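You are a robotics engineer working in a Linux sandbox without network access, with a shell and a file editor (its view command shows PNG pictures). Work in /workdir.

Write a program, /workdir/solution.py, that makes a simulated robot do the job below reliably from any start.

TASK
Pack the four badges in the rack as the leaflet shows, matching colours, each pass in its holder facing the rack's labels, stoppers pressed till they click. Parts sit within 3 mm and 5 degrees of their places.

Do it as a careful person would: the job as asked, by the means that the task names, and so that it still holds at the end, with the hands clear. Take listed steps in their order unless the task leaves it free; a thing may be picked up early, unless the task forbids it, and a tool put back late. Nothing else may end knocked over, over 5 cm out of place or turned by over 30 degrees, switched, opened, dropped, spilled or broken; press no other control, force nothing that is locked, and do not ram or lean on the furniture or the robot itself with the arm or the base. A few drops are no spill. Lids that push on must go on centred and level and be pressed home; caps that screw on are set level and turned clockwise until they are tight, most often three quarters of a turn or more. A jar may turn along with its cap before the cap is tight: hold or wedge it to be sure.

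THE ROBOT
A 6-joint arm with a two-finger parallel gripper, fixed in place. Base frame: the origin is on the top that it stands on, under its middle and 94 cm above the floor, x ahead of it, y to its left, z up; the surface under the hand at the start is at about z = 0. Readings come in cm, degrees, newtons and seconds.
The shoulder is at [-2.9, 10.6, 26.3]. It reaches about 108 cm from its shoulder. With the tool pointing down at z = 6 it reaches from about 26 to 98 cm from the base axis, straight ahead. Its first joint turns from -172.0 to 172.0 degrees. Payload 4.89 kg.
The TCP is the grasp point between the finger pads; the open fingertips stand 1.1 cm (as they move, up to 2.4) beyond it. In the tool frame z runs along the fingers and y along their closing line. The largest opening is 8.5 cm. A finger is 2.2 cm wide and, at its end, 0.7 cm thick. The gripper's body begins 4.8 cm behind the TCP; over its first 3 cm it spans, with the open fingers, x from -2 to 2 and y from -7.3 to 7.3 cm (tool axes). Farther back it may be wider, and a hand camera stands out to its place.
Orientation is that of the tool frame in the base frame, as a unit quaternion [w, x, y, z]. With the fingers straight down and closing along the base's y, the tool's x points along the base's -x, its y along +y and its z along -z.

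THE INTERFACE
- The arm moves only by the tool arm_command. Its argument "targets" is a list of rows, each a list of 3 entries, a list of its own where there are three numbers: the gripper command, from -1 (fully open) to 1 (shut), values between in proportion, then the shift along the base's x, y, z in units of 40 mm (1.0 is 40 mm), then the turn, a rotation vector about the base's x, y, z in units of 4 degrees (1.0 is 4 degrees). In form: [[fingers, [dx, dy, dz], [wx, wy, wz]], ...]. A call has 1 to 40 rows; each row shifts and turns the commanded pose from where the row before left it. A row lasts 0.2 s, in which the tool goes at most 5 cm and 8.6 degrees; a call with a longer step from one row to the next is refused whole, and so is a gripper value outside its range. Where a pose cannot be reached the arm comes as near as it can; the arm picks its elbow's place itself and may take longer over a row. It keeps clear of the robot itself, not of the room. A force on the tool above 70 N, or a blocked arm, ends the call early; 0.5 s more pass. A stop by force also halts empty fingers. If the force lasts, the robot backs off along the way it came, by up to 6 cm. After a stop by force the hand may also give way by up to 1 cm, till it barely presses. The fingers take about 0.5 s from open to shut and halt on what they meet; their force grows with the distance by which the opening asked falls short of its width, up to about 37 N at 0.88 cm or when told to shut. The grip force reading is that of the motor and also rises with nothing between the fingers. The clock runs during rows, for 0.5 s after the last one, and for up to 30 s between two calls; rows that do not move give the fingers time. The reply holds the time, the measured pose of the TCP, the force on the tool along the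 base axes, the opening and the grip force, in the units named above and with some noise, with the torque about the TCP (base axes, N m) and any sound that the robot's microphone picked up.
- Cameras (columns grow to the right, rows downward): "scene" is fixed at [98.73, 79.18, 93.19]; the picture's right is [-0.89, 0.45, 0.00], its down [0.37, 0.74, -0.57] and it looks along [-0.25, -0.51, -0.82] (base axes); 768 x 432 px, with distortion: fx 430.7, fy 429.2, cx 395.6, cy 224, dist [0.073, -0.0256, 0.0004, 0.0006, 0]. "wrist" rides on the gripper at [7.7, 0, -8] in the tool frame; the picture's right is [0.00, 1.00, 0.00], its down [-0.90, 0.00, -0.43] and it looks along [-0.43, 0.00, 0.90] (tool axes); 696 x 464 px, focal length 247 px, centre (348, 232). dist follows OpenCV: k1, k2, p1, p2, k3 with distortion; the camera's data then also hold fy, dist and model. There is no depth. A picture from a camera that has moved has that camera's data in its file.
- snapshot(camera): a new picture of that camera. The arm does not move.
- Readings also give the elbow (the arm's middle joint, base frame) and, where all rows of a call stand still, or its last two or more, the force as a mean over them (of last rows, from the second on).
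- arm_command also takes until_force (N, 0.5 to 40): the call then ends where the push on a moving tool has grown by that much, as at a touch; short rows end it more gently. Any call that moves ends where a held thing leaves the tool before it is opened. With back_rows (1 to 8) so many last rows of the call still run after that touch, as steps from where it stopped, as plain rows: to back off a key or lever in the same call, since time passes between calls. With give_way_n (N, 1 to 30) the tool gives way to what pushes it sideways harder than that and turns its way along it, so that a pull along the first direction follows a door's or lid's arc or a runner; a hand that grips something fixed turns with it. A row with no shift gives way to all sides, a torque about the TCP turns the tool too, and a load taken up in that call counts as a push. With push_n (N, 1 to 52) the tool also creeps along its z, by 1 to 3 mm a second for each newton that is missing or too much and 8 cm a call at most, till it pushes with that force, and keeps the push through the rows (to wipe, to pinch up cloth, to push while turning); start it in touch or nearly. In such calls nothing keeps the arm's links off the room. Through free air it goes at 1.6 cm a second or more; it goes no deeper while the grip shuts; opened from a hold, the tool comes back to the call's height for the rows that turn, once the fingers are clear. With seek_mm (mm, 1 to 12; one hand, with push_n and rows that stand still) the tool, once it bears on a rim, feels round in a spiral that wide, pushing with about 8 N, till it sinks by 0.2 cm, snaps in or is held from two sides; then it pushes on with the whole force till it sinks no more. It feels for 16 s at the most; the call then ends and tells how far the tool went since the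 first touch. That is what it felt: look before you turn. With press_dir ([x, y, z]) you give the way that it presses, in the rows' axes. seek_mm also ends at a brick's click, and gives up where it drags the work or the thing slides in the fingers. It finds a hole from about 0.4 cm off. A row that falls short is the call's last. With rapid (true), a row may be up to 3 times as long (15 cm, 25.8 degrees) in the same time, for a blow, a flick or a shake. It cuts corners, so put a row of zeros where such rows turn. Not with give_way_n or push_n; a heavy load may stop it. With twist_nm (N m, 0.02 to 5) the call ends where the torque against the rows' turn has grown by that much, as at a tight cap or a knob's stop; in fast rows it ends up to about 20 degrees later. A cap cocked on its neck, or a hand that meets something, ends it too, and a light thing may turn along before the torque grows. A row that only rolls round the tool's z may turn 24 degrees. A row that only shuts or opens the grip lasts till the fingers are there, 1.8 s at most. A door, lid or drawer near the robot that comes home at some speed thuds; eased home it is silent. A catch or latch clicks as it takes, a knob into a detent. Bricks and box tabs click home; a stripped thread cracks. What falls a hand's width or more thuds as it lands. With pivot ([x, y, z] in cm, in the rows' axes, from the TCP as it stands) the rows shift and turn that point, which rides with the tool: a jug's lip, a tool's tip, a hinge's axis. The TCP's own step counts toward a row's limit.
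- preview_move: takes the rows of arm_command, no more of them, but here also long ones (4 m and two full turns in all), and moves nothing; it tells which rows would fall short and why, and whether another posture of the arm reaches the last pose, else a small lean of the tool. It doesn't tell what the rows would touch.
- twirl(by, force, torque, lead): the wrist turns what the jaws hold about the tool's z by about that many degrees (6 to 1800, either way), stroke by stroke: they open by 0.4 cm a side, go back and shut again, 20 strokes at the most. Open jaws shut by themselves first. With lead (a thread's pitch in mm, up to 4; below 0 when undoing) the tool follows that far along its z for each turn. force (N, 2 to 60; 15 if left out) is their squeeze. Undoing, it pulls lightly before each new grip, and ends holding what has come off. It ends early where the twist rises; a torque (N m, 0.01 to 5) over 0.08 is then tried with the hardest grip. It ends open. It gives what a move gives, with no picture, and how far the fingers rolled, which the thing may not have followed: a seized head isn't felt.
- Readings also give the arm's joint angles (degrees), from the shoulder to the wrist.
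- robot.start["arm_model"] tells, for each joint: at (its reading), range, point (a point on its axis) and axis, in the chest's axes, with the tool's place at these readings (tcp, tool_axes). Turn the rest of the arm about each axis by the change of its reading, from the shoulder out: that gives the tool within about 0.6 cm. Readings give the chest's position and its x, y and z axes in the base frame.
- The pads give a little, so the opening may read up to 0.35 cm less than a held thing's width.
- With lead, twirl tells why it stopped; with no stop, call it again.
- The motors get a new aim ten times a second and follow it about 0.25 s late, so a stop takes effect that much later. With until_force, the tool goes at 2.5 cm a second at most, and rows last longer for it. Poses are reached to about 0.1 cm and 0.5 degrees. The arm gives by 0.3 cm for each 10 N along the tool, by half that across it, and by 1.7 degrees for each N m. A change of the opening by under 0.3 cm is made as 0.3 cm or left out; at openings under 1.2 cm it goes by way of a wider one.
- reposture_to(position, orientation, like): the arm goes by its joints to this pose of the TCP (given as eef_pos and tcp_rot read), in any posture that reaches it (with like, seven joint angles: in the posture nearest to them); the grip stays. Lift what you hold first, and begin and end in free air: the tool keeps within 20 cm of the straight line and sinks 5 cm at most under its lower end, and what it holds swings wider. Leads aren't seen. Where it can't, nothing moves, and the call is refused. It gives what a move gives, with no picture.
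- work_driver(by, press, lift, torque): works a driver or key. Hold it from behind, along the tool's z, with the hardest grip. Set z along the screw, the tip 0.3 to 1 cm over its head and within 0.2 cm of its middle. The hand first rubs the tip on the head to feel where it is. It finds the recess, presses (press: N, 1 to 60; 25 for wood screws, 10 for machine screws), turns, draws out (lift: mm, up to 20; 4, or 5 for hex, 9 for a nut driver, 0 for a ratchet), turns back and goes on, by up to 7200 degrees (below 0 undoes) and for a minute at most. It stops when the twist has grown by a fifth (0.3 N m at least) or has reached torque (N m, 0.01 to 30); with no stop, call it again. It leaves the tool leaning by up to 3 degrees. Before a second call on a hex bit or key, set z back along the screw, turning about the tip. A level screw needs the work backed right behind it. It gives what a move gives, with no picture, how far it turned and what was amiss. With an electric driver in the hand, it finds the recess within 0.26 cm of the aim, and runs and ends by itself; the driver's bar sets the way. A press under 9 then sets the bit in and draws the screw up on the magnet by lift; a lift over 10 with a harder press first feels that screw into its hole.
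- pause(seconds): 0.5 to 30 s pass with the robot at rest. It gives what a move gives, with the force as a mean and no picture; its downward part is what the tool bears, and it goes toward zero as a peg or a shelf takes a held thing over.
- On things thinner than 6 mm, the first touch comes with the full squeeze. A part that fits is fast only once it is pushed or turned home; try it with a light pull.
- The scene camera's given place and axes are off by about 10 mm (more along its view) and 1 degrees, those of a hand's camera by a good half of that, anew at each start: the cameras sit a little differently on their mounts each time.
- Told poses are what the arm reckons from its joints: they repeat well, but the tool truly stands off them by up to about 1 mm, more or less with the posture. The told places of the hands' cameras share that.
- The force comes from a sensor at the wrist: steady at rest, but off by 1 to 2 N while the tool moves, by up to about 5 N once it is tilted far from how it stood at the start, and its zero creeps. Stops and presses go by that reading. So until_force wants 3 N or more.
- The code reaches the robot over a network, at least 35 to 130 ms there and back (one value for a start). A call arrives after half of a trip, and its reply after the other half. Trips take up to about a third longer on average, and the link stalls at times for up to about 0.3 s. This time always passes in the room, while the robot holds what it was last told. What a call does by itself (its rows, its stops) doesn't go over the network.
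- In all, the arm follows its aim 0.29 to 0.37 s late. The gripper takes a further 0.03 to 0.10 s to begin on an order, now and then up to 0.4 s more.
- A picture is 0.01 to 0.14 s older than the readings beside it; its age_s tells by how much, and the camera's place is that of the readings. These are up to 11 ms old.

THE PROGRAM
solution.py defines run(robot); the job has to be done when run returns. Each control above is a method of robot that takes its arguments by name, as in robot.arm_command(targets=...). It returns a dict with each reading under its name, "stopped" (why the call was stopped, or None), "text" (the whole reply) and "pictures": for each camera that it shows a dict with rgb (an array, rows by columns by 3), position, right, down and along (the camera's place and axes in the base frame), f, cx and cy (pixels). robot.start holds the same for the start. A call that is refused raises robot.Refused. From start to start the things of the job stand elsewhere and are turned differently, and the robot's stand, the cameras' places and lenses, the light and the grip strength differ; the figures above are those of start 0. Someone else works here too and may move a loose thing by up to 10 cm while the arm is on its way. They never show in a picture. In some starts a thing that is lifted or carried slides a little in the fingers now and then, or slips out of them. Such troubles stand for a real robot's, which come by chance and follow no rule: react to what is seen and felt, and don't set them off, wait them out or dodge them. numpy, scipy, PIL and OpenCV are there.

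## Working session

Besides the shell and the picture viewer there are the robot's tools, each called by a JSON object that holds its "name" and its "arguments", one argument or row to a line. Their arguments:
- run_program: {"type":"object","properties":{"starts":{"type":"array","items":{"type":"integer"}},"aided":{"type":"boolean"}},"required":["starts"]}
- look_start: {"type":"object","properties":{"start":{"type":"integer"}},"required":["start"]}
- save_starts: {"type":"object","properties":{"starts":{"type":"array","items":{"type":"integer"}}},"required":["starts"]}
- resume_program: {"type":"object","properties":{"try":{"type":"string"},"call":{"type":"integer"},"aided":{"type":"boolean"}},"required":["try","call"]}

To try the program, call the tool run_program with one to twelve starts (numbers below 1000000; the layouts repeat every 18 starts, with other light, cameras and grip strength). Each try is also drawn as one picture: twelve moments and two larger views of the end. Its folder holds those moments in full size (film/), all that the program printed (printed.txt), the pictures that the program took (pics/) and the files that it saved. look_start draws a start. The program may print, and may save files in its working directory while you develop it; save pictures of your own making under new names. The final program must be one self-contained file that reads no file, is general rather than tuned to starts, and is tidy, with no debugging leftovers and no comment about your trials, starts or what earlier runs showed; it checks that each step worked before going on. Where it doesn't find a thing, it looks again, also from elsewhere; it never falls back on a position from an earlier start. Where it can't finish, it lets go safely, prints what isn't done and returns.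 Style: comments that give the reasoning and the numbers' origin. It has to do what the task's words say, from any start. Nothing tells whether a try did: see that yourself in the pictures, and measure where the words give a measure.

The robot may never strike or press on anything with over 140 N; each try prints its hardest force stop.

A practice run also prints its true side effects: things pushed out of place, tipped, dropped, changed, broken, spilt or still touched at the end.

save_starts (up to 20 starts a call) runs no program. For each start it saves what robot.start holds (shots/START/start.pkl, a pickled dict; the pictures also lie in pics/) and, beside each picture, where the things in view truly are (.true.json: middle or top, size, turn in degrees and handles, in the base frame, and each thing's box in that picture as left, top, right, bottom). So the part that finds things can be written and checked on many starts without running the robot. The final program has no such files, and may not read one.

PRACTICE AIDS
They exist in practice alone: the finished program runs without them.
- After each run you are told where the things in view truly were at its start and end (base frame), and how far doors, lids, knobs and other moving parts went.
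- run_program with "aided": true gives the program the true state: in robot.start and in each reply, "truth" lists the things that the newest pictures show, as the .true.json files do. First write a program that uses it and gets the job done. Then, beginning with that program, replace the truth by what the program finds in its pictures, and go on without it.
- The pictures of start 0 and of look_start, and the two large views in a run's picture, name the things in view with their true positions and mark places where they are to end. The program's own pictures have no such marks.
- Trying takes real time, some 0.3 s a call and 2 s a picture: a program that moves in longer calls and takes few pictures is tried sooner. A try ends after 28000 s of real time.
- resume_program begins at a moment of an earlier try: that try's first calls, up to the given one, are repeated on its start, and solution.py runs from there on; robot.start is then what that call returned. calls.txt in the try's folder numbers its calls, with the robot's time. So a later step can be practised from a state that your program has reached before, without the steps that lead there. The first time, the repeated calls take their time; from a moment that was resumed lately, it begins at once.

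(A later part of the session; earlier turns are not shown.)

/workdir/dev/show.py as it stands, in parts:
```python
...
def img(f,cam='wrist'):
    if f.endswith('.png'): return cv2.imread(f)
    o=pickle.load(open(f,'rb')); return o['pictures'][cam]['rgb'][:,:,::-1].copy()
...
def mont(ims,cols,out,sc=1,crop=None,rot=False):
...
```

```bash
cd /workdir && head -31 runs/006_start4/printed.txt | cut -c1-135
```

```text
 [0. 0. 0.] [0. 0. 0.] err [ 0.    -0.003 -0.   ] [-0.02 -0.    0.  ] read-fine [ 0.12 -0.06  0.04] [0.0, 0.2, 0.1] 8.51 1.0
 [ 30.  17. -12.] [0. 0. 0.] err [-0.056  0.033 -0.035] [-0.07  0.12  0.03] read-fine [ 0.12 -0.02  0.06] [-0.1, 0.0, 0.5] 8.51 3.8
 [0. 0. 0.] [0. 0. 0.] err [-0.081 -0.    -0.011] [-0.02  0.01  0.02] read-fine [ 0.12 -0.03  0.06] [-0.2, -0.1, 0.6] 8.51 5.2
 [0. 0. 0.] [0. 0. 0.] err [-0.081 -0.    -0.011] [-0.02  0.01  0.02] read-fine [ 0.12 -0.03  0.06] [-0.2, -0.2, 0.6] 8.51 7.2
 [0.05 0.   0.  ] [0. 0. 0.] err [ 0.01  -0.021 -0.01 ] [-0.02 -0.    0.01] read-fine [ 0.11 -0.02  0.02] [0.0, -0.1, 0.1] 8.51 8.3
 [0.05 0.   0.  ] [0. 0. 0.] err [-0.049 -0.031 -0.009] [-0.02 -0.01  0.01] read-fine [ 0.12 -0.01  0.02] [-0.1, 0.2, 0.0] 8.51 9.3
 [0.05 0.   0.  ] [0. 0. 0.] err [ 0.03  -0.041 -0.01 ] [-0.02 -0.    0.02] read-fine [ 0.08 -0.02  0.06] [-0.4, -0.4, 0.1] 8.51 10.3
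 [0.05 0.   0.  ] [0. 0. 0.] err [-0.019 -0.041 -0.009] [-0.02 -0.01  0.02] read-fine [ 0.07 -0.03  0.06] [-0.1, -0.2, 0.0] 8.51 11.3
 [-0.05  0.    0.  ] [0. 0. 0.] err [ 0.031 -0.041 -0.009] [-0.02 -0.01  0.02] read-fine [ 0.07 -0.03  0.06] [-0.4, -0.4, 0.0] 8.51 12.
 [-0.05  0.    0.  ] [0. 0. 0.] err [ 0.081 -0.041 -0.009] [-0.02 -0.01  0.02] read-fine [ 0.07 -0.03  0.06] [-0.3, -0.5, 0.0] 8.51 13.
 [-0.05  0.    0.  ] [0. 0. 0.] err [-0.027 -0.038 -0.017] [-0.01 -0.02  0.02] read-fine [ 0.09 -0.04  0.03] [-0.1, -0.4, -0.1] 8.51 14
 [-0.05  0.    0.  ] [0. 0. 0.] err [ 0.033 -0.029 -0.017] [-0.02 -0.02  0.03] read-fine [ 0.08 -0.05  0.04] [-0.2, -0.3, 0.0] 8.51 15.
 [0.   0.05 0.  ] [0. 0. 0.] err [ 0.033 -0.078 -0.017] [-0.01 -0.02  0.02] read-fine [ 0.08 -0.05  0.04] [-0.1, -0.5, 0.0] 8.51 16.4
 [0.   0.05 0.  ] [0. 0. 0.] err [-0.039 -0.043  0.001] [-0.03 -0.01  0.01] read-fine [ 0.09 -0.04  0.02] [0.0, -0.5, 0.3] 8.51 17.4
 [0.   0.05 0.  ] [0. 0. 0.] err [ 0.03  -0.042  0.02 ] [-0.02 -0.    0.01] read-fine [ 0.1  -0.02  0.02] [-0.1, -0.4, 0.3] 8.51 18.4
 [ 0.   -0.05  0.  ] [0. 0. 0.] err [0.021 0.007 0.021] [-0.02 -0.01  0.  ] read-fine [ 0.11 -0.02  0.01] [-0.1, -0.5, 0.2] 8.51 19.4
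 [ 0.   -0.05  0.  ] [0. 0. 0.] err [-0.048 -0.013 -0.008] [-0.03 -0.01  0.01] read-fine [ 0.08 -0.01  0.04] [0.1, -0.2, 0.2] 8.51 20.4
 [ 0.   -0.05  0.  ] [0. 0. 0.] err [ 0.024 -0.042 -0.017] [-0.04 -0.03  0.02] read-fine [ 0.09 -0.03  0.05] [-0.1, -0.1, 0.2] 8.51 21.
 [0. 0. 0.] [0.2 0.  0. ] err [ 0.014 -0.042 -0.017] [-0.24 -0.03  0.02] read-fine [ 0.1  -0.02  0.05] [0.0, 0.0, 0.3] 8.51 22.5
 [0. 0. 0.] [0.2 0.  0. ] err [ 0.014 -0.042 -0.017] [-0.44 -0.03  0.02] read-fine [ 0.1  -0.02  0.05] [-0.1, -0.1, 0.3] 8.51 23.5
 [0. 0. 0.] [0.2 0.  0. ] err [ 0.007 -0.043 -0.022] [ 0.1  -0.05 -0.  ] read-fine [ 0.11 -0.04  0.06] [0.3, 0.0, 0.0] 8.51 24.5
 [0. 0. 0.] [0.  0.2 0. ] err [ 0.007 -0.043 -0.022] [ 0.1  -0.25  0.  ] read-fine [ 0.11 -0.04  0.06] [0.3, 0.0, 0.1] 8.51 25.5
 [0. 0. 0.] [0.  0.2 0. ] err [ 0.003 -0.042 -0.025] [-0.27 -0.06  0.01] read-fine [ 0.12 -0.03  0.06] [0.1, 0.3, -0.1] 8.51 26.5
 [0. 0. 0.] [0.  0.2 0. ] err [ 0.036 -0.05  -0.019] [0.12 0.08 0.  ] read-fine [ 0.09 -0.03  0.05] [0.1, 0.4, 0.2] 8.51 27.5
 [0. 0. 0.] [0.  0.  0.2] err [ 0.037 -0.051 -0.018] [ 0.11  0.07 -0.2 ] read-fine [ 0.09 -0.04  0.04] [0.1, 0.4, 0.0] 8.51 28.6
 [0. 0. 0.] [0.  0.  0.2] err [ 0.034 -0.046 -0.039] [0.1  0.08 0.1 ] read-fine [ 0.09 -0.04  0.07] [0.0, 0.2, 0.2] 8.51 29.6
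 [0. 0. 0.] [0.  0.  0.2] err [ 0.035 -0.045 -0.028] [ 0.1   0.07 -0.09] read-fine [ 0.09 -0.04  0.06] [-0.2, 0.3, 0.2] 8.51 30.6
 [ 0.  0. -1.] [0. 0. 0.] err [ 0.014 -0.036 -0.01 ] [ 0.11  0.08 -0.11] read-fine [ 0.1  -0.02  0.06] [0.6, 0.0, 0.5] 8.51 32.0
 [ 0.  0. -1.] [0. 0. 0.] err [ 0.039 -0.055  0.045] [ 0.1   0.04 -0.09] read-fine [0.09 0.01 0.01] [-0.1, 0.2, 0.2] 8.51 33.4
 [ 0.  0. -1.] [0. 0. 0.] err [ 0.024 -0.039  0.011] [ 0.13  0.08 -0.08] read-fine [ 0.09 -0.04  0.04] [0.3, 0.0, 0.1] 8.51 34.8
 [ 0.  0. -1.] [0. 0. 0.] err [ 0.023 -0.05   0.019] [ 0.13  0.09 -0.08] read-fine [ 0.12 -0.03  0.06] [0.0, 0.0, 0.1] 8.51 36.2
```

```bash
cd /workdir && cat > dev/arm0.py <<'EOF'
import numpy as np, cv2, pickle
from scipy.spatial.transform import Rotation as Rot
_a=np.radians(25.45)
CR=np.array([[0,1,0],[-np.cos(_a),0,-np.sin(_a)],[-np.sin(_a),0,np.cos(_a)]]); CT=np.array([7.7,0,-7.96])
def rz(d): return Rot.from_euler('z',d,degrees=True).as_matrix()
def down(yaw,lean=0): return rz(yaw)@Rot.from_euler('y',-lean,degrees=True).as_matrix()@np.diag([-1.,1,-1])
def tip(w): return 1.1+np.sqrt(5.715**2-(w/2-0.49)**2)-4.30-0.1*(1-w/8.5)
class A:
    def __init__(s,r):
        s.r=r; s.g=-1; s.o=r.start; s.look()
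    def look(s,name=None,sync=True):
        o=s.r.snapshot(camera='wrist'); p=o['pictures']['wrist']
        R=Rot.from_matrix(np.array([p['right'],p['down'],p['along']]).T@CR).as_matrix(); P=np.array(p['position'])-R@CT
        if name:
            o['width']=s.o['width']; pickle.dump(o,open(name+'.pkl','wb'))
            print('look',name,np.round(P,2),np.round(P-s.p,2))
        if sync: s.p,s.R=P,R
        return o
    def go(s,p=None,R=None,v=4.0,w=8.0,still=1,tag='',**kw):
        p=s.p if p is None else np.array(p,float); R=s.R if R is None else R
        d=p-s.p; rv=Rot.from_matrix(R@s.R.T).as_rotvec(degrees=True)
        n=int(max(1,np.ceil(np.linalg.norm(d)/v),np.ceil(np.linalg.norm(rv)/w)))
        rows=[[s.g,(d/n/4).tolist(),(rv/n/4).tolist()]]*n+[[s.g,[0,0,0],[0,0,0]]]*still
        s.p,s.R=p,R
        while rows:
            s.o=s.r.arm_command(targets=rows[:40],**kw); rows=rows[40:]
            if s.o['stopped']:
                s.p=np.array(s.o['eef_pos']); q=s.o['tcp_rot']; s.R=Rot.from_quat(list(q[1:])+[q[0]]).as_matrix(); break
        s.rep(tag,p)
    def rep(s,tag,p=None):
        o=s.o; ex={k:v for k,v in o.items() if k not in ('stopped','text','clock','eef_pos','tcp_rot','wrist_force','ft_torque','width','grasp_force','joint angles','elbow',"joints allow a turn about the tool's z of",'chest position','chest axes','truth','pictures')}
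        if tag or o['stopped'] or ex: print(tag,None if p is None else np.round(p,2),o['eef_pos'],'F',o['wrist_force'],o['ft_torque'],'w',o['width'],o['grasp_force'],o['stopped'] or '',ex or '')
    def z(s,z,**kw): s.go([s.p[0],s.p[1],z],**kw)
    def grip(s,w,tag=''):
        s.g=float(np.clip(1-2*w/8.5,-1,1)); s.o=s.r.arm_command(targets=[[s.g,[0,0,0],[0,0,0]]]*2); s.rep(tag)
def tr(o,name):
    for t in o.get('truth',[]):
        if name in t['name']: print('   ',t['name'],t['centre'],t['yaw'],t['tilt'],t['foot_top_z'])
EOF
cat dev/arm0.py > solution.py; cat >> solution.py <<'EOF'
def run(robot):
    a=A(robot)
    K=np.array([44.965+15.594,-19.877])
    a.grip(0); a.go([60,-8,20],down(0)); a.z(3.2); a.z(1.8,v=0.1,until_force=3,tag='table'); a.look('table'); a.z(20)
    # sleeve
    c=np.array([85.774,-15.789,0])+rz(-23.05)@[-5.3,3.8,0]
    a.grip(4.5); a.go([c[0],c[1],20],down(-23.05)); a.look('s0'); a.go([c[0],c[1],12.5],down(-23.05),v=2); a.look('s1')
    a.grip(0,'grip sleeve'); a.look('s2'); a.z(16,v=1,tag='lift'); a.z(26); a.look('s3')
    a.go(np.r_[K,26],down(0)); a.z(17.5); a.look('s4'); a.go(np.r_[K,16.2],down(0),v=1); a.look('s5')
    a.go(np.r_[K,12.4],down(0),v=0.2,until_force=4,tag='sleeve in'); a.look('s6',False)
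    a.grip(4.5,'open'); a.z(20); o=a.look('s7'); tr(o,'clear')
    a.z(27); a.look('s8')
    # bundle (orange)
    c=np.array([12.045,-35.077,0])+rz(-14.48)@[4.8,-4.2-0.1,0]
    a.grip(2.5); a.go([c[0],c[1],27],down(-14.48)); a.z(17); a.look('b0'); a.go([c[0],c[1],11.4-1.0+2.4],down(-14.48),v=2); a.look('b1')
    a.grip(0,'grip bundle'); a.look('b2'); a.z(16,v=1,tag='lift'); a.z(27); a.look('b3')
    a.go(np.r_[K+[0,-0.1],27],down(0)); a.z(25.4); a.look('b4'); a.go(np.r_[K+[0,-0.1],15.4],down(0),v=0.3,until_force=4,tag='bundle in'); a.look('b5',False)
    a.grip(1.5,'open'); a.z(18); o=a.look('b6'); tr(o,'orange')
    a.z(25); a.look('b7')
    a.go(np.r_[K+[5,0],17],down(0)); a.look('b8')
    # pass
    c=np.array([31.457,-34.881,0])+rz(0)@[-3.8,3.0,0]
    a.z(25); a.grip(2.5); a.go([c[0],c[1],25],down(0)); a.z(15); a.look('p0'); a.go([c[0],c[1],9.56-1.0+2.4],down(0),v=2); a.look('p1')
    a.grip(0,'grip pass'); a.look('p2'); a.z(14,v=1,tag='lift'); a.z(25); a.look('p3')
    a.go(np.r_[K+[0,0.1],25],down(0)); a.z(23.3); o=a.look('p4'); tr(o,'orange'); tr(o,'visitor')
    a.go(np.r_[K+[0,0.1],21],down(0),v=0.3,until_force=3,tag='pass'); o=a.look('p5'); tr(o,'orange'); tr(o,'visitor')
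EOF
```

```text
(no output)
```

{"name": "run_program", "arguments": {
  "starts": [4],
  "aided": true
}}

```text
start 4: the program ran to its end; ended at 88 s after 69 calls; force stops 0; side effects: pack pass orange is still touched; picture: runs/007_start4/film.png
truly, at the start (base frame, cm): clear badge sleeve middle [92.2, -14.4, 6.8], turned 157.0 degrees; orange lanyard bundle middle [15.7, -40.4, 6.2], turned 166.0 degrees; visitor pass middle [27.7, -32.0, 5.3], turned -180.0 degrees; clear badge sleeve middle [82.4, -10.2, 6.8], turned 157.0 degrees; black lanyard bundle middle [17.8, -32.2, 6.2], turned 166.0 degrees; staff pass middle [27.7, -38.0, 5.3], turned -180.0 degrees; clear badge sleeve middle [89.2, -21.4, 6.8], turned 157.0 degrees; blue lanyard bundle middle [6.4, -38.0, 6.2], turned 166.0 degrees; contractor pass middle [35.3, -32.0, 5.3], turned -180.0 degrees; clear badge sleeve middle [79.4, -17.2, 6.8], turned 157.0 degrees; green lanyard bundle middle [8.5, -29.8, 6.2], turned 166.0 degrees; press pass middle [35.3, -37.8, 5.3], turned -180.0 degrees; sleeve stopper middle [59.7, -36.2, 0.9], turned -20.0 degrees; sleeve stopper middle [85.1, -37.8, 0.9], turned 131.0 degrees; sleeve stopper middle [72.6, -34.6, 0.9], turned 36.0 degrees; sleeve stopper middle [48.8, -32.9, 0.9], turned -12.0 degrees
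truly, at the end (base frame, cm): clear badge sleeve middle [92.2, -14.4, 6.8], turned 157.0 degrees; orange lanyard bundle middle [60.7, -19.9, 6.7], turned 180.0 degrees; visitor pass middle [60.6, -19.8, 15.4], turned 180.0 degrees; clear badge sleeve middle [60.6, -19.9, 7.0], turned 180.0 degrees; black lanyard bundle middle [17.8, -32.2, 6.2], turned 166.0 degrees; staff pass middle [27.7, -38.0, 5.3], turned 180.0 degrees; clear badge sleeve middle [89.2, -21.4, 6.8], turned 157.0 degrees; blue lanyard bundle middle [6.4, -38.0, 6.2], turned 166.0 degrees; contractor pass middle [35.3, -32.0, 5.3], turned 180.0 degrees; clear badge sleeve middle [79.4, -17.2, 6.8], turned 157.0 degrees; green lanyard bundle middle [8.5, -29.8, 6.2], turned 166.0 degrees; press pass middle [35.3, -37.8, 5.3], turned 180.0 degrees; sleeve stopper middle [59.7, -36.2, 0.9], turned -20.0 degrees; sleeve stopper middle [85.1, -37.8, 0.9], turned 131.0 degrees; sleeve stopper middle [72.6, -34.6, 0.9], turned 36.0 degrees; sleeve stopper middle [48.8, -32.9, 0.9], turned -12.0 degrees
.01, 0.02, 0.03] w 4.48 0.1  {'mean force': [0.15, 0.13, 0.31]}
look s7 [ 60.52 -19.85  19.92] [-0.12  0.06 -0.08]
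    clear badge sleeve [92.2, -14.4, 6.8] 157.0 0 [1.0, 12.6]
    clear badge sleeve [60.6, -19.9, 7.0] 180.0 0 [1.2, 12.8]
    clear badge sleeve [89.2, -21.4, 6.8] 157.0 0 [1.0, 12.6]
    clear badge sleeve [79.4, -17.2, 6.8] 157.0 0 [1.0, 12.6]
look s8 [ 60.53 -19.84  27.04] [0.01 0.01 0.04]
 None [60.63, -19.88, 27.09] F [-0.1, -0.2, -0.6] [0.04, -0.02, -0.01] w 2.47 0.1  {'mean force': [0.0, -0.17, -0.5]}
look b0 [ 15.7  -40.4   17.07] [0.08 0.04 0.07]
look b1 [ 15.57 -40.42  12.8 ] [-0.05  0.02  0.  ]
grip bundle None [15.68, -40.47, 12.87] F [-0.2, 0.0, 0.5] [0.0, 0.01, 0.02] w 0.15 26.4  {'mean force': [-0.03, -0.04, 0.52]}
look b2 [ 15.57 -40.42  12.81] [ 0.   -0.    0.01]
lift [ 15.57 -40.42  16.  ] [15.65, -40.44, 16.04] F [0.1, 0.0, -0.5] [-0.01, 0.02, 0.0] w 0.15 26.5  
look b3 [ 15.56 -40.41  27.01] [-0.01  0.01  0.01]
look b4 [ 60.54 -20.    25.41] [-0.02 -0.02  0.01]
bundle in [ 60.56 -19.98  15.4 ] [60.67, -20.08, 15.58] F [-0.4, 0.4, 0.2] [-0.06, -0.05, 0.0] w 0.15 26.1  
look b5 [ 60.55 -20.03  15.53] [-0.01 -0.06  0.13]
open None [60.67, -20.08, 15.58] F [-0.4, 0.5, 0.3] [-0.06, -0.06, 0.02] w 1.48 0.1  {'mean force': [-0.35, 0.5, 0.22]}
look b6 [ 60.54 -20.03  18.15] [-0.02 -0.05  0.15]
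    orange lanyard bundle [60.7, -19.9, 6.7] 180.0 0 [1.5, 11.9]
look b7 [ 60.55 -20.04  24.99] [ 0.01 -0.01 -0.01]
look b8 [ 65.52 -19.84  17.01] [-0.04  0.04  0.01]
 None [65.64, -19.91, 25.02] F [0.6, 0.3, -0.3] [-0.05, 0.08, -0.01] w 2.47 0.0  {'mean force': [0.5, 0.31, -0.34]}
look p0 [ 27.66 -31.82  15.05] [0.   0.06 0.05]
look p1 [ 27.64 -31.93  10.94] [-0.02 -0.05 -0.02]
grip pass None [27.74, -31.96, 10.97] F [-0.1, 0.1, 0.4] [0.0, -0.01, 0.02] w 0.08 24.2  {'mean force': [-0.07, -0.14, 0.51]}
look p2 [ 27.64 -31.93  10.95] [0.   0.   0.01]
lift [ 27.64 -31.93  14.  ] [27.76, -31.93, 14.03] F [0.3, 0.1, -0.1] [-0.03, 0.04, 0.0] w 0.08 24.8  
look p3 [ 27.66 -31.89  24.95] [ 0.02  0.04 -0.05]
look p4 [ 60.61 -19.76  23.34] [0.06 0.02 0.04]
    orange lanyard bundle [60.7, -19.9, 6.7] 180.0 0 [1.5, 11.9]
    visitor pass [60.7, -19.8, 17.7] 180.0 0 [13.4, 22.0]
pass [ 60.56 -19.78  21.  ] [60.66, -19.83, 21.11] F [0.2, -0.2, 0.8] [0.03, 0.03, 0.02] w 0.08 25.1  
look p5 [ 60.55 -19.81  21.05] [-0.01 -0.03  0.05]
    orange lanyard bundle [60.7, -19.9, 6.7] 180.0 0 [1.5, 11.9]
    visitor pass [60.6, -19.8, 15.4] 180.0 0 [11.1, 19.7]
```

```bash
cd /workdir; ls; ls runs; ls runs/007_start4; cat runs/007_start4/printed.txt | head -120
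```

```text
dev
pics
runs
shots
solution.py
start0
v
002_start4
003_start4
004_start4
005_start4
006_start4
007_start4
b0.pkl
b1.pkl
b2.pkl
b3.pkl
b4.pkl
b5.pkl
b6.pkl
b7.pkl
b8.pkl
calls.txt
film
film.png
p0.pkl
p1.pkl
p2.pkl
p3.pkl
p4.pkl
p5.pkl
pics
printed.txt
s0.pkl
s1.pkl
s2.pkl
s3.pkl
s4.pkl
s5.pkl
s6.pkl
s7.pkl
s8.pkl
solution.py
table.pkl
 None [31.36, -37.02, 32.21] F [0.2, 0.0, 0.2] [0.0, 0.02, 0.01] w 0.0 26.4  {'mean force': [0.0, 0.1, 0.09]}
table [60.  -8.   1.8] [60.04, -8.07, 2.39] F [0.0, 0.3, 0.5] [-0.05, 0.0, 0.03] w 0.0 25.8 stopped in row 12: the force on the tool changed by as much as was asked; the commanded pose now lies on the row's line, as far along as the tool got {'stopped in row 12': "the force on the tool changed by as much as was asked; the commanded pose now lies on the row's line, as far along as the tool got"}
look table [59.95 -8.03  2.34] [-0.09  0.04 -0.05]
 None [60.03, -8.1, 20.04] F [0.0, 0.3, -0.1] [-0.05, 0.02, 0.01] w 4.48 0.0  {'mean force': [0.04, 0.17, -0.16]}
look s0 [ 82.45 -10.14  19.93] [ 0.06  0.07 -0.07]
look s1 [ 82.37 -10.27  12.56] [-0.02 -0.05  0.06]
grip sleeve None [82.47, -10.3, 12.62] F [-0.1, -0.3, 0.1] [0.05, -0.02, 0.01] w 2.09 32.3  {'mean force': [-0.02, -0.22, 0.15]}
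look s2 [ 82.38 -10.24  12.57] [0.02 0.03 0.01]
lift [ 82.38 -10.24  16.  ] [82.41, -10.29, 16.04] F [-0.4, 0.0, -0.5] [-0.01, -0.05, 0.0] w 2.09 32.6  
look s3 [ 82.33 -10.24  25.98] [-0.05  0.   -0.02]
look s4 [ 60.59 -19.95  17.52] [ 0.03 -0.07  0.02]
look s5 [ 60.48 -19.85  16.18] [-0.08  0.03 -0.02]
sleeve in [ 60.56 -19.88  12.4 ] [60.64, -19.91, 12.82] F [0.2, 0.2, 0.6] [-0.01, 0.0, 0.03] w 2.09 32.7 stopped in row 19: the force on the tool changed by as much as was asked; the commanded pose now lies on the row's line, as far along as the tool got {'stopped in row 19': "the force on the tool changed by as much as was asked; the commanded pose now lies on the row's line, as far along as the tool got"}
look s6 [ 60.56 -19.88  12.8 ] [-0.08  0.03 -0.02]
open None [60.64, -19.91, 12.82] F [0.2, 0.0, 0.4] [0.01, 0.02, 0.03] w 4.48 0.1  {'mean force': [0.15, 0.13, 0.31]}
look s7 [ 60.52 -19.85  19.92] [-0.12  0.06 -0.08]
    clear badge sleeve [92.2, -14.4, 6.8] 157.0 0 [1.0, 12.6]
    clear badge sleeve [60.6, -19.9, 7.0] 180.0 0 [1.2, 12.8]
    clear badge sleeve [89.2, -21.4, 6.8] 157.0 0 [1.0, 12.6]
    clear badge sleeve [79.4, -17.2, 6.8] 157.0 0 [1.0, 12.6]
look s8 [ 60.53 -19.84  27.04] [0.01 0.01 0.04]
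 None [60.63, -19.88, 27.09] F [-0.1, -0.2, -0.6] [0.04, -0.02, -0.01] w 2.47 0.1  {'mean force': [0.0, -0.17, -0.5]}
look b0 [ 15.7  -40.4   17.07] [0.08 0.04 0.07]
look b1 [ 15.57 -40.42  12.8 ] [-0.05  0.02  0.  ]
grip bundle None [15.68, -40.47, 12.87] F [-0.2, 0.0, 0.5] [0.0, 0.01, 0.02] w 0.15 26.4  {'mean force': [-0.03, -0.04, 0.52]}
look b2 [ 15.57 -40.42  12.81] [ 0.   -0.    0.01]
lift [ 15.57 -40.42  16.  ] [15.65, -40.44, 16.04] F [0.1, 0.0, -0.5] [-0.01, 0.02, 0.0] w 0.15 26.5  
look b3 [ 15.56 -40.41  27.01] [-0.01  0.01  0.01]
look b4 [ 60.54 -20.    25.41] [-0.02 -0.02  0.01]
bundle in [ 60.56 -19.98  15.4 ] [60.67, -20.08, 15.58] F [-0.4, 0.4, 0.2] [-0.06, -0.05, 0.0] w 0.15 26.1  
look b5 [ 60.55 -20.03  15.53] [-0.01 -0.06  0.13]
open None [60.67, -20.08, 15.58] F [-0.4, 0.5, 0.3] [-0.06, -0.06, 0.02] w 1.48 0.1  {'mean force': [-0.35, 0.5, 0.22]}
look b6 [ 60.54 -20.03  18.15] [-0.02 -0.05  0.15]
    orange lanyard bundle [60.7, -19.9, 6.7] 180.0 0 [1.5, 11.9]
look b7 [ 60.55 -20.04  24.99] [ 0.01 -0.01 -0.01]
look b8 [ 65.52 -19.84  17.01] [-0.04  0.04  0.01]
 None [65.64, -19.91, 25.02] F [0.6, 0.3, -0.3] [-0.05, 0.08, -0.01] w 2.47 0.0  {'mean force': [0.5, 0.31, -0.34]}
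look p0 [ 27.66 -31.82  15.05] [0.   0.06 0.05]
look p1 [ 27.64 -31.93  10.94] [-0.02 -0.05 -0.02]
grip pass None [27.74, -31.96, 10.97] F [-0.1, 0.1, 0.4] [0.0, -0.01, 0.02] w 0.08 24.2  {'mean force': [-0.07, -0.14, 0.51]}
look p2 [ 27.64 -31.93  10.95] [0.   0.   0.01]
lift [ 27.64 -31.93  14.  ] [27.76, -31.93, 14.03] F [0.3, 0.1, -0.1] [-0.03, 0.04, 0.0] w 0.08 24.8  
look p3 [ 27.66 -31.89  24.95] [ 0.02  0.04 -0.05]
look p4 [ 60.61 -19.76  23.34] [0.06 0.02 0.04]
    orange lanyard bundle [60.7, -19.9, 6.7] 180.0 0 [1.5, 11.9]
    visitor pass [60.7, -19.8, 17.7] 180.0 0 [13.4, 22.0]
pass [ 60.56 -19.78  21.  ] [60.66, -19.83, 21.11] F [0.2, -0.2, 0.8] [0.03, 0.03, 0.02] w 0.08 25.1  
look p5 [ 60.55 -19.81  21.05] [-0.01 -0.03  0.05]
    orange lanyard bundle [60.7, -19.9, 6.7] 180.0 0 [1.5, 11.9]
    visitor pass [60.6, -19.8, 15.4] 180.0 0 [11.1, 19.7]
```

```bash
cd /workdir; cat solution.py; cat dev/arm0.py; cat dev/eng.py; cat dev/show.py; cat dev/geo.py
```

```text
import numpy as np, cv2, pickle
from scipy.spatial.transform import Rotation as Rot
_a=np.radians(25.45)
CR=np.array([[0,1,0],[-np.cos(_a),0,-np.sin(_a)],[-np.sin(_a),0,np.cos(_a)]]); CT=np.array([7.7,0,-7.96])
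def rz(d): return Rot.from_euler('z',d,degrees=True).as_matrix()
def down(yaw,lean=0): return rz(yaw)@Rot.from_euler('y',-lean,degrees=True).as_matrix()@np.diag([-1.,1,-1])
def tip(w): return 1.1+np.sqrt(5.715**2-(w/2-0.49)**2)-4.30-0.1*(1-w/8.5)
class A:
    def __init__(s,r):
        s.r=r; s.g=-1; s.o=r.start; s.look()
    def look(s,name=None,sync=True):
        o=s.r.snapshot(camera='wrist'); p=o['pictures']['wrist']
        R=Rot.from_matrix(np.array([p['right'],p['down'],p['along']]).T@CR).as_matrix(); P=np.array(p['position'])-R@CT
        if name:
            o['width']=s.o['width']; pickle.dump(o,open(name+'.pkl','wb'))
            print('look',name,np.round(P,2),np.round(P-s.p,2))
        if sync: s.p,s.R=P,R
        return o
    def go(s,p=None,R=None,v=4.0,w=8.0,still=1,tag='',**kw):
        p=s.p if p is None else np.array(p,float); R=s.R if R is None else R
        d=p-s.p; rv=Rot.from_matrix(R@s.R.T).as_rotvec(degrees=True)
        n=int(max(1,np.ceil(np.linalg.norm(d)/v),np.ceil(np.linalg.norm(rv)/w)))
        rows=[[s.g,(d/n/4).tolist(),(rv/n/4).tolist()]]*n+[[s.g,[0,0,0],[0,0,0]]]*still
        s.p,s.R=p,R
        while rows:
            s.o=s.r.arm_command(targets=rows[:40],**kw); rows=rows[40:]
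            if s.o['stopped']:
                s.p=np.array(s.o['eef_pos']); q=s.o['tcp_rot']; s.R=Rot.from_quat(list(q[1:])+[q[0]]).as_matrix(); break
        s.rep(tag,p)
    def rep(s,tag,p=None):
        o=s.o; ex={k:v for k,v in o.items() if k not in ('stopped','text','clock','eef_pos','tcp_rot','wrist_force','ft_torque','width','grasp_force','joint angles','elbow',"joints allow a turn about the tool's z of",'chest position','chest axes','truth','pictures')}
        if tag or o['stopped'] or ex: print(tag,None if p is None else np.round(p,2),o['eef_pos'],'F',o['wrist_force'],o['ft_torque'],'w',o['width'],o['grasp_force'],o['stopped'] or '',ex or '')
    def z(s,z,**kw): s.go([s.p[0],s.p[1],z],**kw)
    def grip(s,w,tag=''):
        s.g=float(np.clip(1-2*w/8.5,-1,1)); s.o=s.r.arm_command(targets=[[s.g,[0,0,0],[0,0,0]]]*2); s.rep(tag)
def tr(o,name):
    for t in o.get('truth',[]):
        if name in t['name']: print('   ',t['name'],t['centre'],t['yaw'],t['tilt'],t['foot_top_z'])
def run(robot):
    a=A(robot)
    K=np.array([44.965+15.594,-19.877])
    a.grip(0); a.go([60,-8,20],down(0)); a.z(3.2); a.z(1.8,v=0.1,until_force=3,tag='table'); a.look('table'); a.z(20)
    # sleeve
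    c=np.array([85.774,-15.789,0])+rz(-23.05)@[-5.3,3.8,0]
    a.grip(4.5); a.go([c[0],c[1],20],down(-23.05)); a.look('s0'); a.go([c[0],c[1],12.5],down(-23.05),v=2); a.look('s1')
    a.grip(0,'grip sleeve'); a.look('s2'); a.z(16,v=1,tag='lift'); a.z(26); a.look('s3')
    a.go(np.r_[K,26],down(0)); a.z(17.5); a.look('s4'); a.go(np.r_[K,16.2],down(0),v=1); a.look('s5')
    a.go(np.r_[K,12.4],down(0),v=0.2,until_force=4,tag='sleeve in'); a.look('s6',False)
    a.grip(4.5,'open'); a.z(20); o=a.look('s7'); tr(o,'clear')
    a.z(27); a.look('s8')
    # bundle (orange)
    c=np.array([12.045,-35.077,0])+rz(-14.48)@[4.8,-4.2-0.1,0]
    a.grip(2.5); a.go([c[0],c[1],27],down(-14.48)); a.z(17); a.look('b0'); a.go([c[0],c[1],11.4-1.0+2.4],down(-14.48),v=2); a.look('b1')
    a.grip(0,'grip bundle'); a.look('b2'); a.z(16,v=1,tag='lift'); a.z(27); a.look('b3')
    a.go(np.r_[K+[0,-0.1],27],down(0)); a.z(25.4); a.look('b4'); a.go(np.r_[K+[0,-0.1],15.4],down(0),v=0.3,until_force=4,tag='bundle in'); a.look('b5',False)
    a.grip(1.5,'open'); a.z(18); o=a.look('b6'); tr(o,'orange')
    a.z(25); a.look('b7')
    a.go(np.r_[K+[5,0],17],down(0)); a.look('b8')
    # pass
    c=np.array([31.457,-34.881,0])+rz(0)@[-3.8,3.0,0]
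    a.z(25); a.grip(2.5); a.go([c[0],c[1],25],down(0)); a.z(15); a.look('p0'); a.go([c[0],c[1],9.56-1.0+2.4],down(0),v=2); a.look('p1')
    a.grip(0,'grip pass'); a.look('p2'); a.z(14,v=1,tag='lift'); a.z(25); a.look('p3')
    a.go(np.r_[K+[0,0.1],25],down(0)); a.z(23.3); o=a.look('p4'); tr(o,'orange'); tr(o,'visitor')
    a.go(np.r_[K+[0,0.1],21],down(0),v=0.3,until_force=3,tag='pass'); o=a.look('p5'); tr(o,'orange'); tr(o,'visitor')
import numpy as np, cv2, pickle
from scipy.spatial.transform import Rotation as Rot
_a=np.radians(25.45)
CR=np.array([[0,1,0],[-np.cos(_a),0,-np.sin(_a)],[-np.sin(_a),0,np.cos(_a)]]); CT=np.array([7.7,0,-7.96])
def rz(d): return Rot.from_euler('z',d,degrees=True).as_matrix()
def down(yaw,lean=0): return rz(yaw)@Rot.from_euler('y',-lean,degrees=True).as_matrix()@np.diag([-1.,1,-1])
def tip(w): return 1.1+np.sqrt(5.715**2-(w/2-0.49)**2)-4.30-0.1*(1-w/8.5)
class A:
    def __init__(s,r):
        s.r=r; s.g=-1; s.o=r.start; s.look()
    def look(s,name=None,sync=True):
        o=s.r.snapshot(camera='wrist'); p=o['pictures']['wrist']
        R=Rot.from_matrix(np.array([p['right'],p['down'],p['along']]).T@CR).as_matrix(); P=np.array(p['position'])-R@CT
        if name:
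            o['width']=s.o['width']; pickle.dump(o,open(name+'.pkl','wb'))
            print('look',name,np.round(P,2),np.round(P-s.p,2))
        if sync: s.p,s.R=P,R
        return o
    def go(s,p=None,R=None,v=4.0,w=8.0,still=1,tag='',**kw):
        p=s.p if p is None else np.array(p,float); R=s.R if R is None else R
        d=p-s.p; rv=Rot.from_matrix(R@s.R.T).as_rotvec(degrees=True)
        n=int(max(1,np.ceil(np.linalg.norm(d)/v),np.ceil(np.linalg.norm(rv)/w)))
        rows=[[s.g,(d/n/4).tolist(),(rv/n/4).tolist()]]*n+[[s.g,[0,0,0],[0,0,0]]]*still
        s.p,s.R=p,R
        while rows:
            s.o=s.r.arm_command(targets=rows[:40],**kw); rows=rows[40:]
            if s.o['stopped']:
                s.p=np.array(s.o['eef_pos']); q=s.o['tcp_rot']; s.R=Rot.from_quat(list(q[1:])+[q[0]]).as_matrix(); break
        s.rep(tag,p)
    def rep(s,tag,p=None):
        o=s.o; ex={k:v for k,v in o.items() if k not in ('stopped','text','clock','eef_pos','tcp_rot','wrist_force','ft_torque','width','grasp_force','joint angles','elbow',"joints allow a turn about the tool's z of",'chest position','chest axes','truth','pictures')}
        if tag or o['stopped'] or ex: print(tag,None if p is None else np.round(p,2),o['eef_pos'],'F',o['wrist_force'],o['ft_torque'],'w',o['width'],o['grasp_force'],o['stopped'] or '',ex or '')
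    def z(s,z,**kw): s.go([s.p[0],s.p[1],z],**kw)
    def grip(s,w,tag=''):
        s.g=float(np.clip(1-2*w/8.5,-1,1)); s.o=s.r.arm_command(targets=[[s.g,[0,0,0],[0,0,0]]]*2); s.rep(tag)
def tr(o,name):
    for t in o.get('truth',[]):
        if name in t['name']: print('   ',t['name'],t['centre'],t['yaw'],t['tilt'],t['foot_top_z'])
import numpy as np, cv2, pickle
from scipy.spatial.transform import Rotation as Rot
CAM_T=np.array([7.70,0,-7.96])
_a=np.radians(25.45)
CAM_R=np.array([[0,1,0],[-np.cos(_a),0,-np.sin(_a)],[-np.sin(_a),0,np.cos(_a)]])
def rv(v): return cv2.Rodrigues(np.asarray(v,float))[0]
def rz(d):
    c,s=np.cos(np.radians(d)),np.sin(np.radians(d)); return np.array([[c,-s,0],[s,c,0],[0,0,1.]])
class V:
    def __init__(s,o):
        p=o['pictures']['wrist']; s.o=o
        s.rgb=p['rgb']; R=np.array([p['right'],p['down'],p['along']],float); u,_,v=np.linalg.svd(R); s.R0=u@v; s.p0=np.array(p['position'],float)
        s.f=p['f']; s.c=np.array([p['cx'],p['cy']],float)+OFF
        s.Rt=s.R0.T@CAM_R; s.pt=s.p0-s.Rt@CAM_T
        s.im=cv2.GaussianBlur(np.sqrt(s.rgb.astype(np.float32)+4),(0,0),0.6)
        s.width=o.get('width',8.5)
    def pose(s,h):
        return s.p0+s.Rt@h[:3], rv(np.radians(h[3:6]))@s.R0
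    def proj(s,X,h):
        p,R=s.pose(h); c=(X-p)@R.T
        return c[...,:2]/np.maximum(c[...,2:],1e-3)*s.f+s.c
    def ray(s,uv,h):
        p,R=s.pose(h); uv=np.asarray(uv,float); n=(uv-s.c)/s.f
        return p,np.concatenate([n,np.ones(n.shape[:-1]+(1,))],-1)@R
    def at(s,uv,z,h):
        p,r=s.ray(uv,h); return p+r*((z-p[2])/r[...,2])[...,None]
OFF=-0.5
def ld(f): return V(pickle.load(open(f,'rb')))
def rect(cx,cy,a,b,z):
    c=[(cx-a,cy-b,z),(cx+a,cy-b,z),(cx+a,cy+b,z),(cx-a,cy+b,z)]
    return [(c[i],c[(i+1)%4]) for i in range(4)]
def samples(segs,counts):
    segs=np.array(segs,float); idx=np.repeat(np.arange(len(segs)),counts)
    t=np.concatenate([(np.arange(n)+1)/(n+1) for n in counts])
    d=segs[:,1]-segs[:,0]
    return segs[idx,0]+d[idx]*t[:,None], (d/np.linalg.norm(d,axis=1)[:,None])[idx], idx
def hidden(P,eye,boxes,eps=0.03):
    d=eye-P; d=d/np.linalg.norm(d,axis=1)[:,None]; d[np.abs(d)<1e-9]=1e-9
    B=np.array(boxes,float); lo=B[:,0]+eps; hi=B[:,1]-eps
    a=(lo[None]-P[:,None])/d[:,None]; b=(hi[None]-P[:,None])/d[:,None]
    t0=np.minimum(a,b).max(2); t1=np.maximum(a,b).min(2)
    return ((t1>t0)&(t1>0)).any(1)
def measure(im,uv,tn,reach,half=2):
    n=np.c_[-tn[:,1],tn[:,0]]
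    s=np.arange(-reach-1,reach+1.01,0.5); acc=0
    for k in np.arange(-half,half+.1,1):
        q=(uv+k*tn)[:,None]+n[:,None]*s[None,:,None]
        acc=acc+cv2.remap(im,q[...,0].astype(np.float32),q[...,1].astype(np.float32),cv2.INTER_CUBIC,borderMode=cv2.BORDER_REPLICATE)
    acc/=2*half+1
    g=np.linalg.norm(acc[:,2:]-acc[:,:-2],axis=2); s=s[1:-1]
    pk=(g[:,1:-1]>=g[:,2:])&(g[:,1:-1]>g[:,:-2])
    sc=np.where(pk,g[:,1:-1]*np.exp(-0.5*(s[1:-1]/(0.6*reach))**2),0)
    j=sc.argmax(1)+1; i=np.arange(len(j))
    a,b,c=g[i,j-1],g[i,j],g[i,j+1]
    d=s[j]+0.5*0.5*(a-c)/np.minimum(a-2*b+c,-1e-6)
    return n,d,np.where(sc.max(1)>0,b,0)
def grip_mask(v):
    m=np.zeros(v.rgb.shape[:2],np.uint8)
    cv2.fillPoly(m,[np.array([(0,464),(0,380),(110,320),(220,250),(275,250),(275,370),(420,370),(420,250),(480,250),(590,320),(696,380),(696,464)])],1)
    if v.width<8: m[240:,150:550]=1
    return m
def fit(views,model,x0,free,sig=None,reaches=(6,4,3,2,2,2),verbose=True):
    """model(x)->(segs local, boxes local, (R,t), h)"""
    x=dict(x0); segs=np.array(model(x)[0],float)
    counts=np.maximum(1,(np.linalg.norm(segs[:,1]-segs[:,0],axis=1)/0.5).astype(int))
    def pts(x):
        segs,boxes,(R,t),h=model(x); P,T,idx=samples(segs,counts); return P,T,boxes,R,t,h,idx
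    for reach in reaches:
        P,T,boxes,R,t,h,idx=pts(x); M=[]
        for v in views:
            eye=v.pose(h)[0]; W=P@R.T+t
            uv=v.proj(W,h); tn=v.proj(W+0.01*T@R.T,h)-uv; L=np.linalg.norm(tn,axis=1); tn/=L[:,None]+1e-12
            ok=(uv[:,0]>6)&(uv[:,0]<690)&(uv[:,1]>6)&(uv[:,1]<458)&(L>0.01)&((W-eye)@v.pose(h)[1][2]>1)
            if len(boxes): ok&=~hidden(P,(eye-t)@R,boxes)
            i=np.flatnonzero(ok); i=i[grip_mask(v)[uv[i,1].astype(int),uv[i,0].astype(int)]==0]
            if not len(i): continue
            n,d,g=measure(v.im,uv[i],tn[i],reach)
            M.append((v,i,n,uv[i]+n*d[:,None],np.clip((g-0.12)/0.5,0,1)))
        def res(x):
            P,T,boxes,R,t,h,idx=pts(x); W=P@R.T+t
            return np.concatenate([((v.proj(W[i],h)-q)*n).sum(1) for v,i,n,q,w in M])
        w0=np.concatenate([m[4] for m in M])
        for it in range(3):
            r=res(x); J=np.array([(res({**x,k:x[k]+1e-3})-r)/1e-3 for k in free]).T
            w=w0/(1+(r/(0.15*reach))**2)
            A=J.T@(J*w[:,None])+np.eye(len(free))*3.0
            dx=-np.linalg.solve(A,J.T@(w*r))
            for k,dd in zip(free,dx): x[k]+=dd
    r=res(x)
    if verbose:
        print(" ".join("%s=%.3f"%(k,x[k]) for k in free), 'med',np.round(np.median(np.abs(r[w0>0.5])),3))
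        o=0; S=[]
        for m in M:
            k=len(m[1]); rr=r[o:o+k][m[4]>0.5]; o+=k; S.append(round(float(np.median(np.abs(rr))),2) if len(rr) else None)
        print(S)
    return x
def overlay(v,model,x,sc=2,crop=None):
    from show import bright
    segs,boxes,(R,t),h=model(x); segs=np.array(segs,float)
    P,T,idx=samples(segs,np.maximum(2,(np.linalg.norm(segs[:,1]-segs[:,0],axis=1)/0.25).astype(int)))
    eye=v.pose(h)[0]
    if len(boxes): P=P[~hidden(P,(eye-t)@R,boxes)]
    uv=v.proj(P@R.T+t,h)
    im=cv2.resize(bright(v.rgb[:,:,::-1]),None,fx=sc,fy=sc,interpolation=cv2.INTER_CUBIC)
    for q in (uv+0.5)*sc-0.5:
        if abs(q).max()<1e4: cv2.circle(im,(int(round(q[0]*16)),int(round(q[1]*16))),12,(255,0,255),-1,cv2.LINE_AA,4)
    if crop: im=im[int(crop[1]*sc):int(crop[3]*sc),int(crop[0]*sc):int(crop[2]*sc)]
    return im
HK=['hx','hy','hz','ha','hb','hc']
def H(x): return np.array([x[k] for k in HK])
import sys,pickle,cv2,numpy as np
def img(f,cam='wrist'):
    if f.endswith('.png'): return cv2.imread(f)
    o=pickle.load(open(f,'rb')); return o['pictures'][cam]['rgb'][:,:,::-1].copy()
def bright(a,g=0.7):
    a=a.astype(np.float32); a=a/np.percentile(a,99.5); return (np.clip(a,0,1)**g*255).astype(np.uint8)
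def mont(ims,cols,out,sc=1,crop=None,rot=False):
    L=[]
    for a in ims:
        if crop: a=a[crop[1]:crop[3],crop[0]:crop[2]]
        if rot: a=a[::-1,::-1]
        L.append(cv2.resize(bright(a),None,fx=sc,fy=sc,interpolation=cv2.INTER_CUBIC))
    while len(L)%cols: L.append(L[0]*0)
    cv2.imwrite(out,np.vstack([np.hstack(L[i:i+cols]) for i in range(0,len(L),cols)]))
import numpy as np, cv2, pickle, json
from scipy.spatial.transform import Rotation as Rot
def load(s):
    return pickle.load(open(f'/workdir/shots/{s}/start.pkl','rb'))
class Cam:
    def __init__(s,p):
        s.p=np.array(p['position'],float); R=np.array([p['right'],p['down'],p['along']],float)
        u,_,v=np.linalg.svd(R); s.R=u@v
        s.K=np.array([[p['f'],0,p['cx']],[0,p.get('fy',p['f']),p['cy']],[0,0,1.]])
        s.d=np.array(p.get('dist',[0,0,0,0,0]),float); s.rgb=p.get('rgb')
    def proj(s,X):
        X=np.asarray(X,float); sh=X.shape[:-1]
        c=(X.reshape(-1,3)-s.p)@s.R.T
        return cv2.projectPoints(c,np.zeros(3),np.zeros(3),s.K,s.d)[0].reshape(*sh,2)
    def ray(s,uv):
        uv=np.asarray(uv,float); sh=uv.shape[:-1]
        n=cv2.undistortPoints(uv.reshape(-1,1,2),s.K,s.d).reshape(-1,2)
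        return (np.c_[n,np.ones(len(n))]@s.R).reshape(*sh,3)
    def at(s,uv,z):
        r=s.ray(uv); return s.p+r*((z-s.p[2])/r[...,2])[...,None]
```

```bash
cd /workdir; python -c "
import sys; sys.path.insert(0,'dev')
from show import *
R='runs/007_start4/'
mont([img(R+f+'.pkl') for f in ['s0','s1','s2','s3','s4','s6']],2,'v/a.png',1)
mont([img(R+f+'.pkl') for f in ['b0','b2','b3','b4','b5','b6']],2,'v/b.png',1)
mont([img(R+f+'.pkl') for f in ['b7','b8','p0','p2','p4','p5']],2,'v/c.png',1)
"
```

```text
(no output)
```

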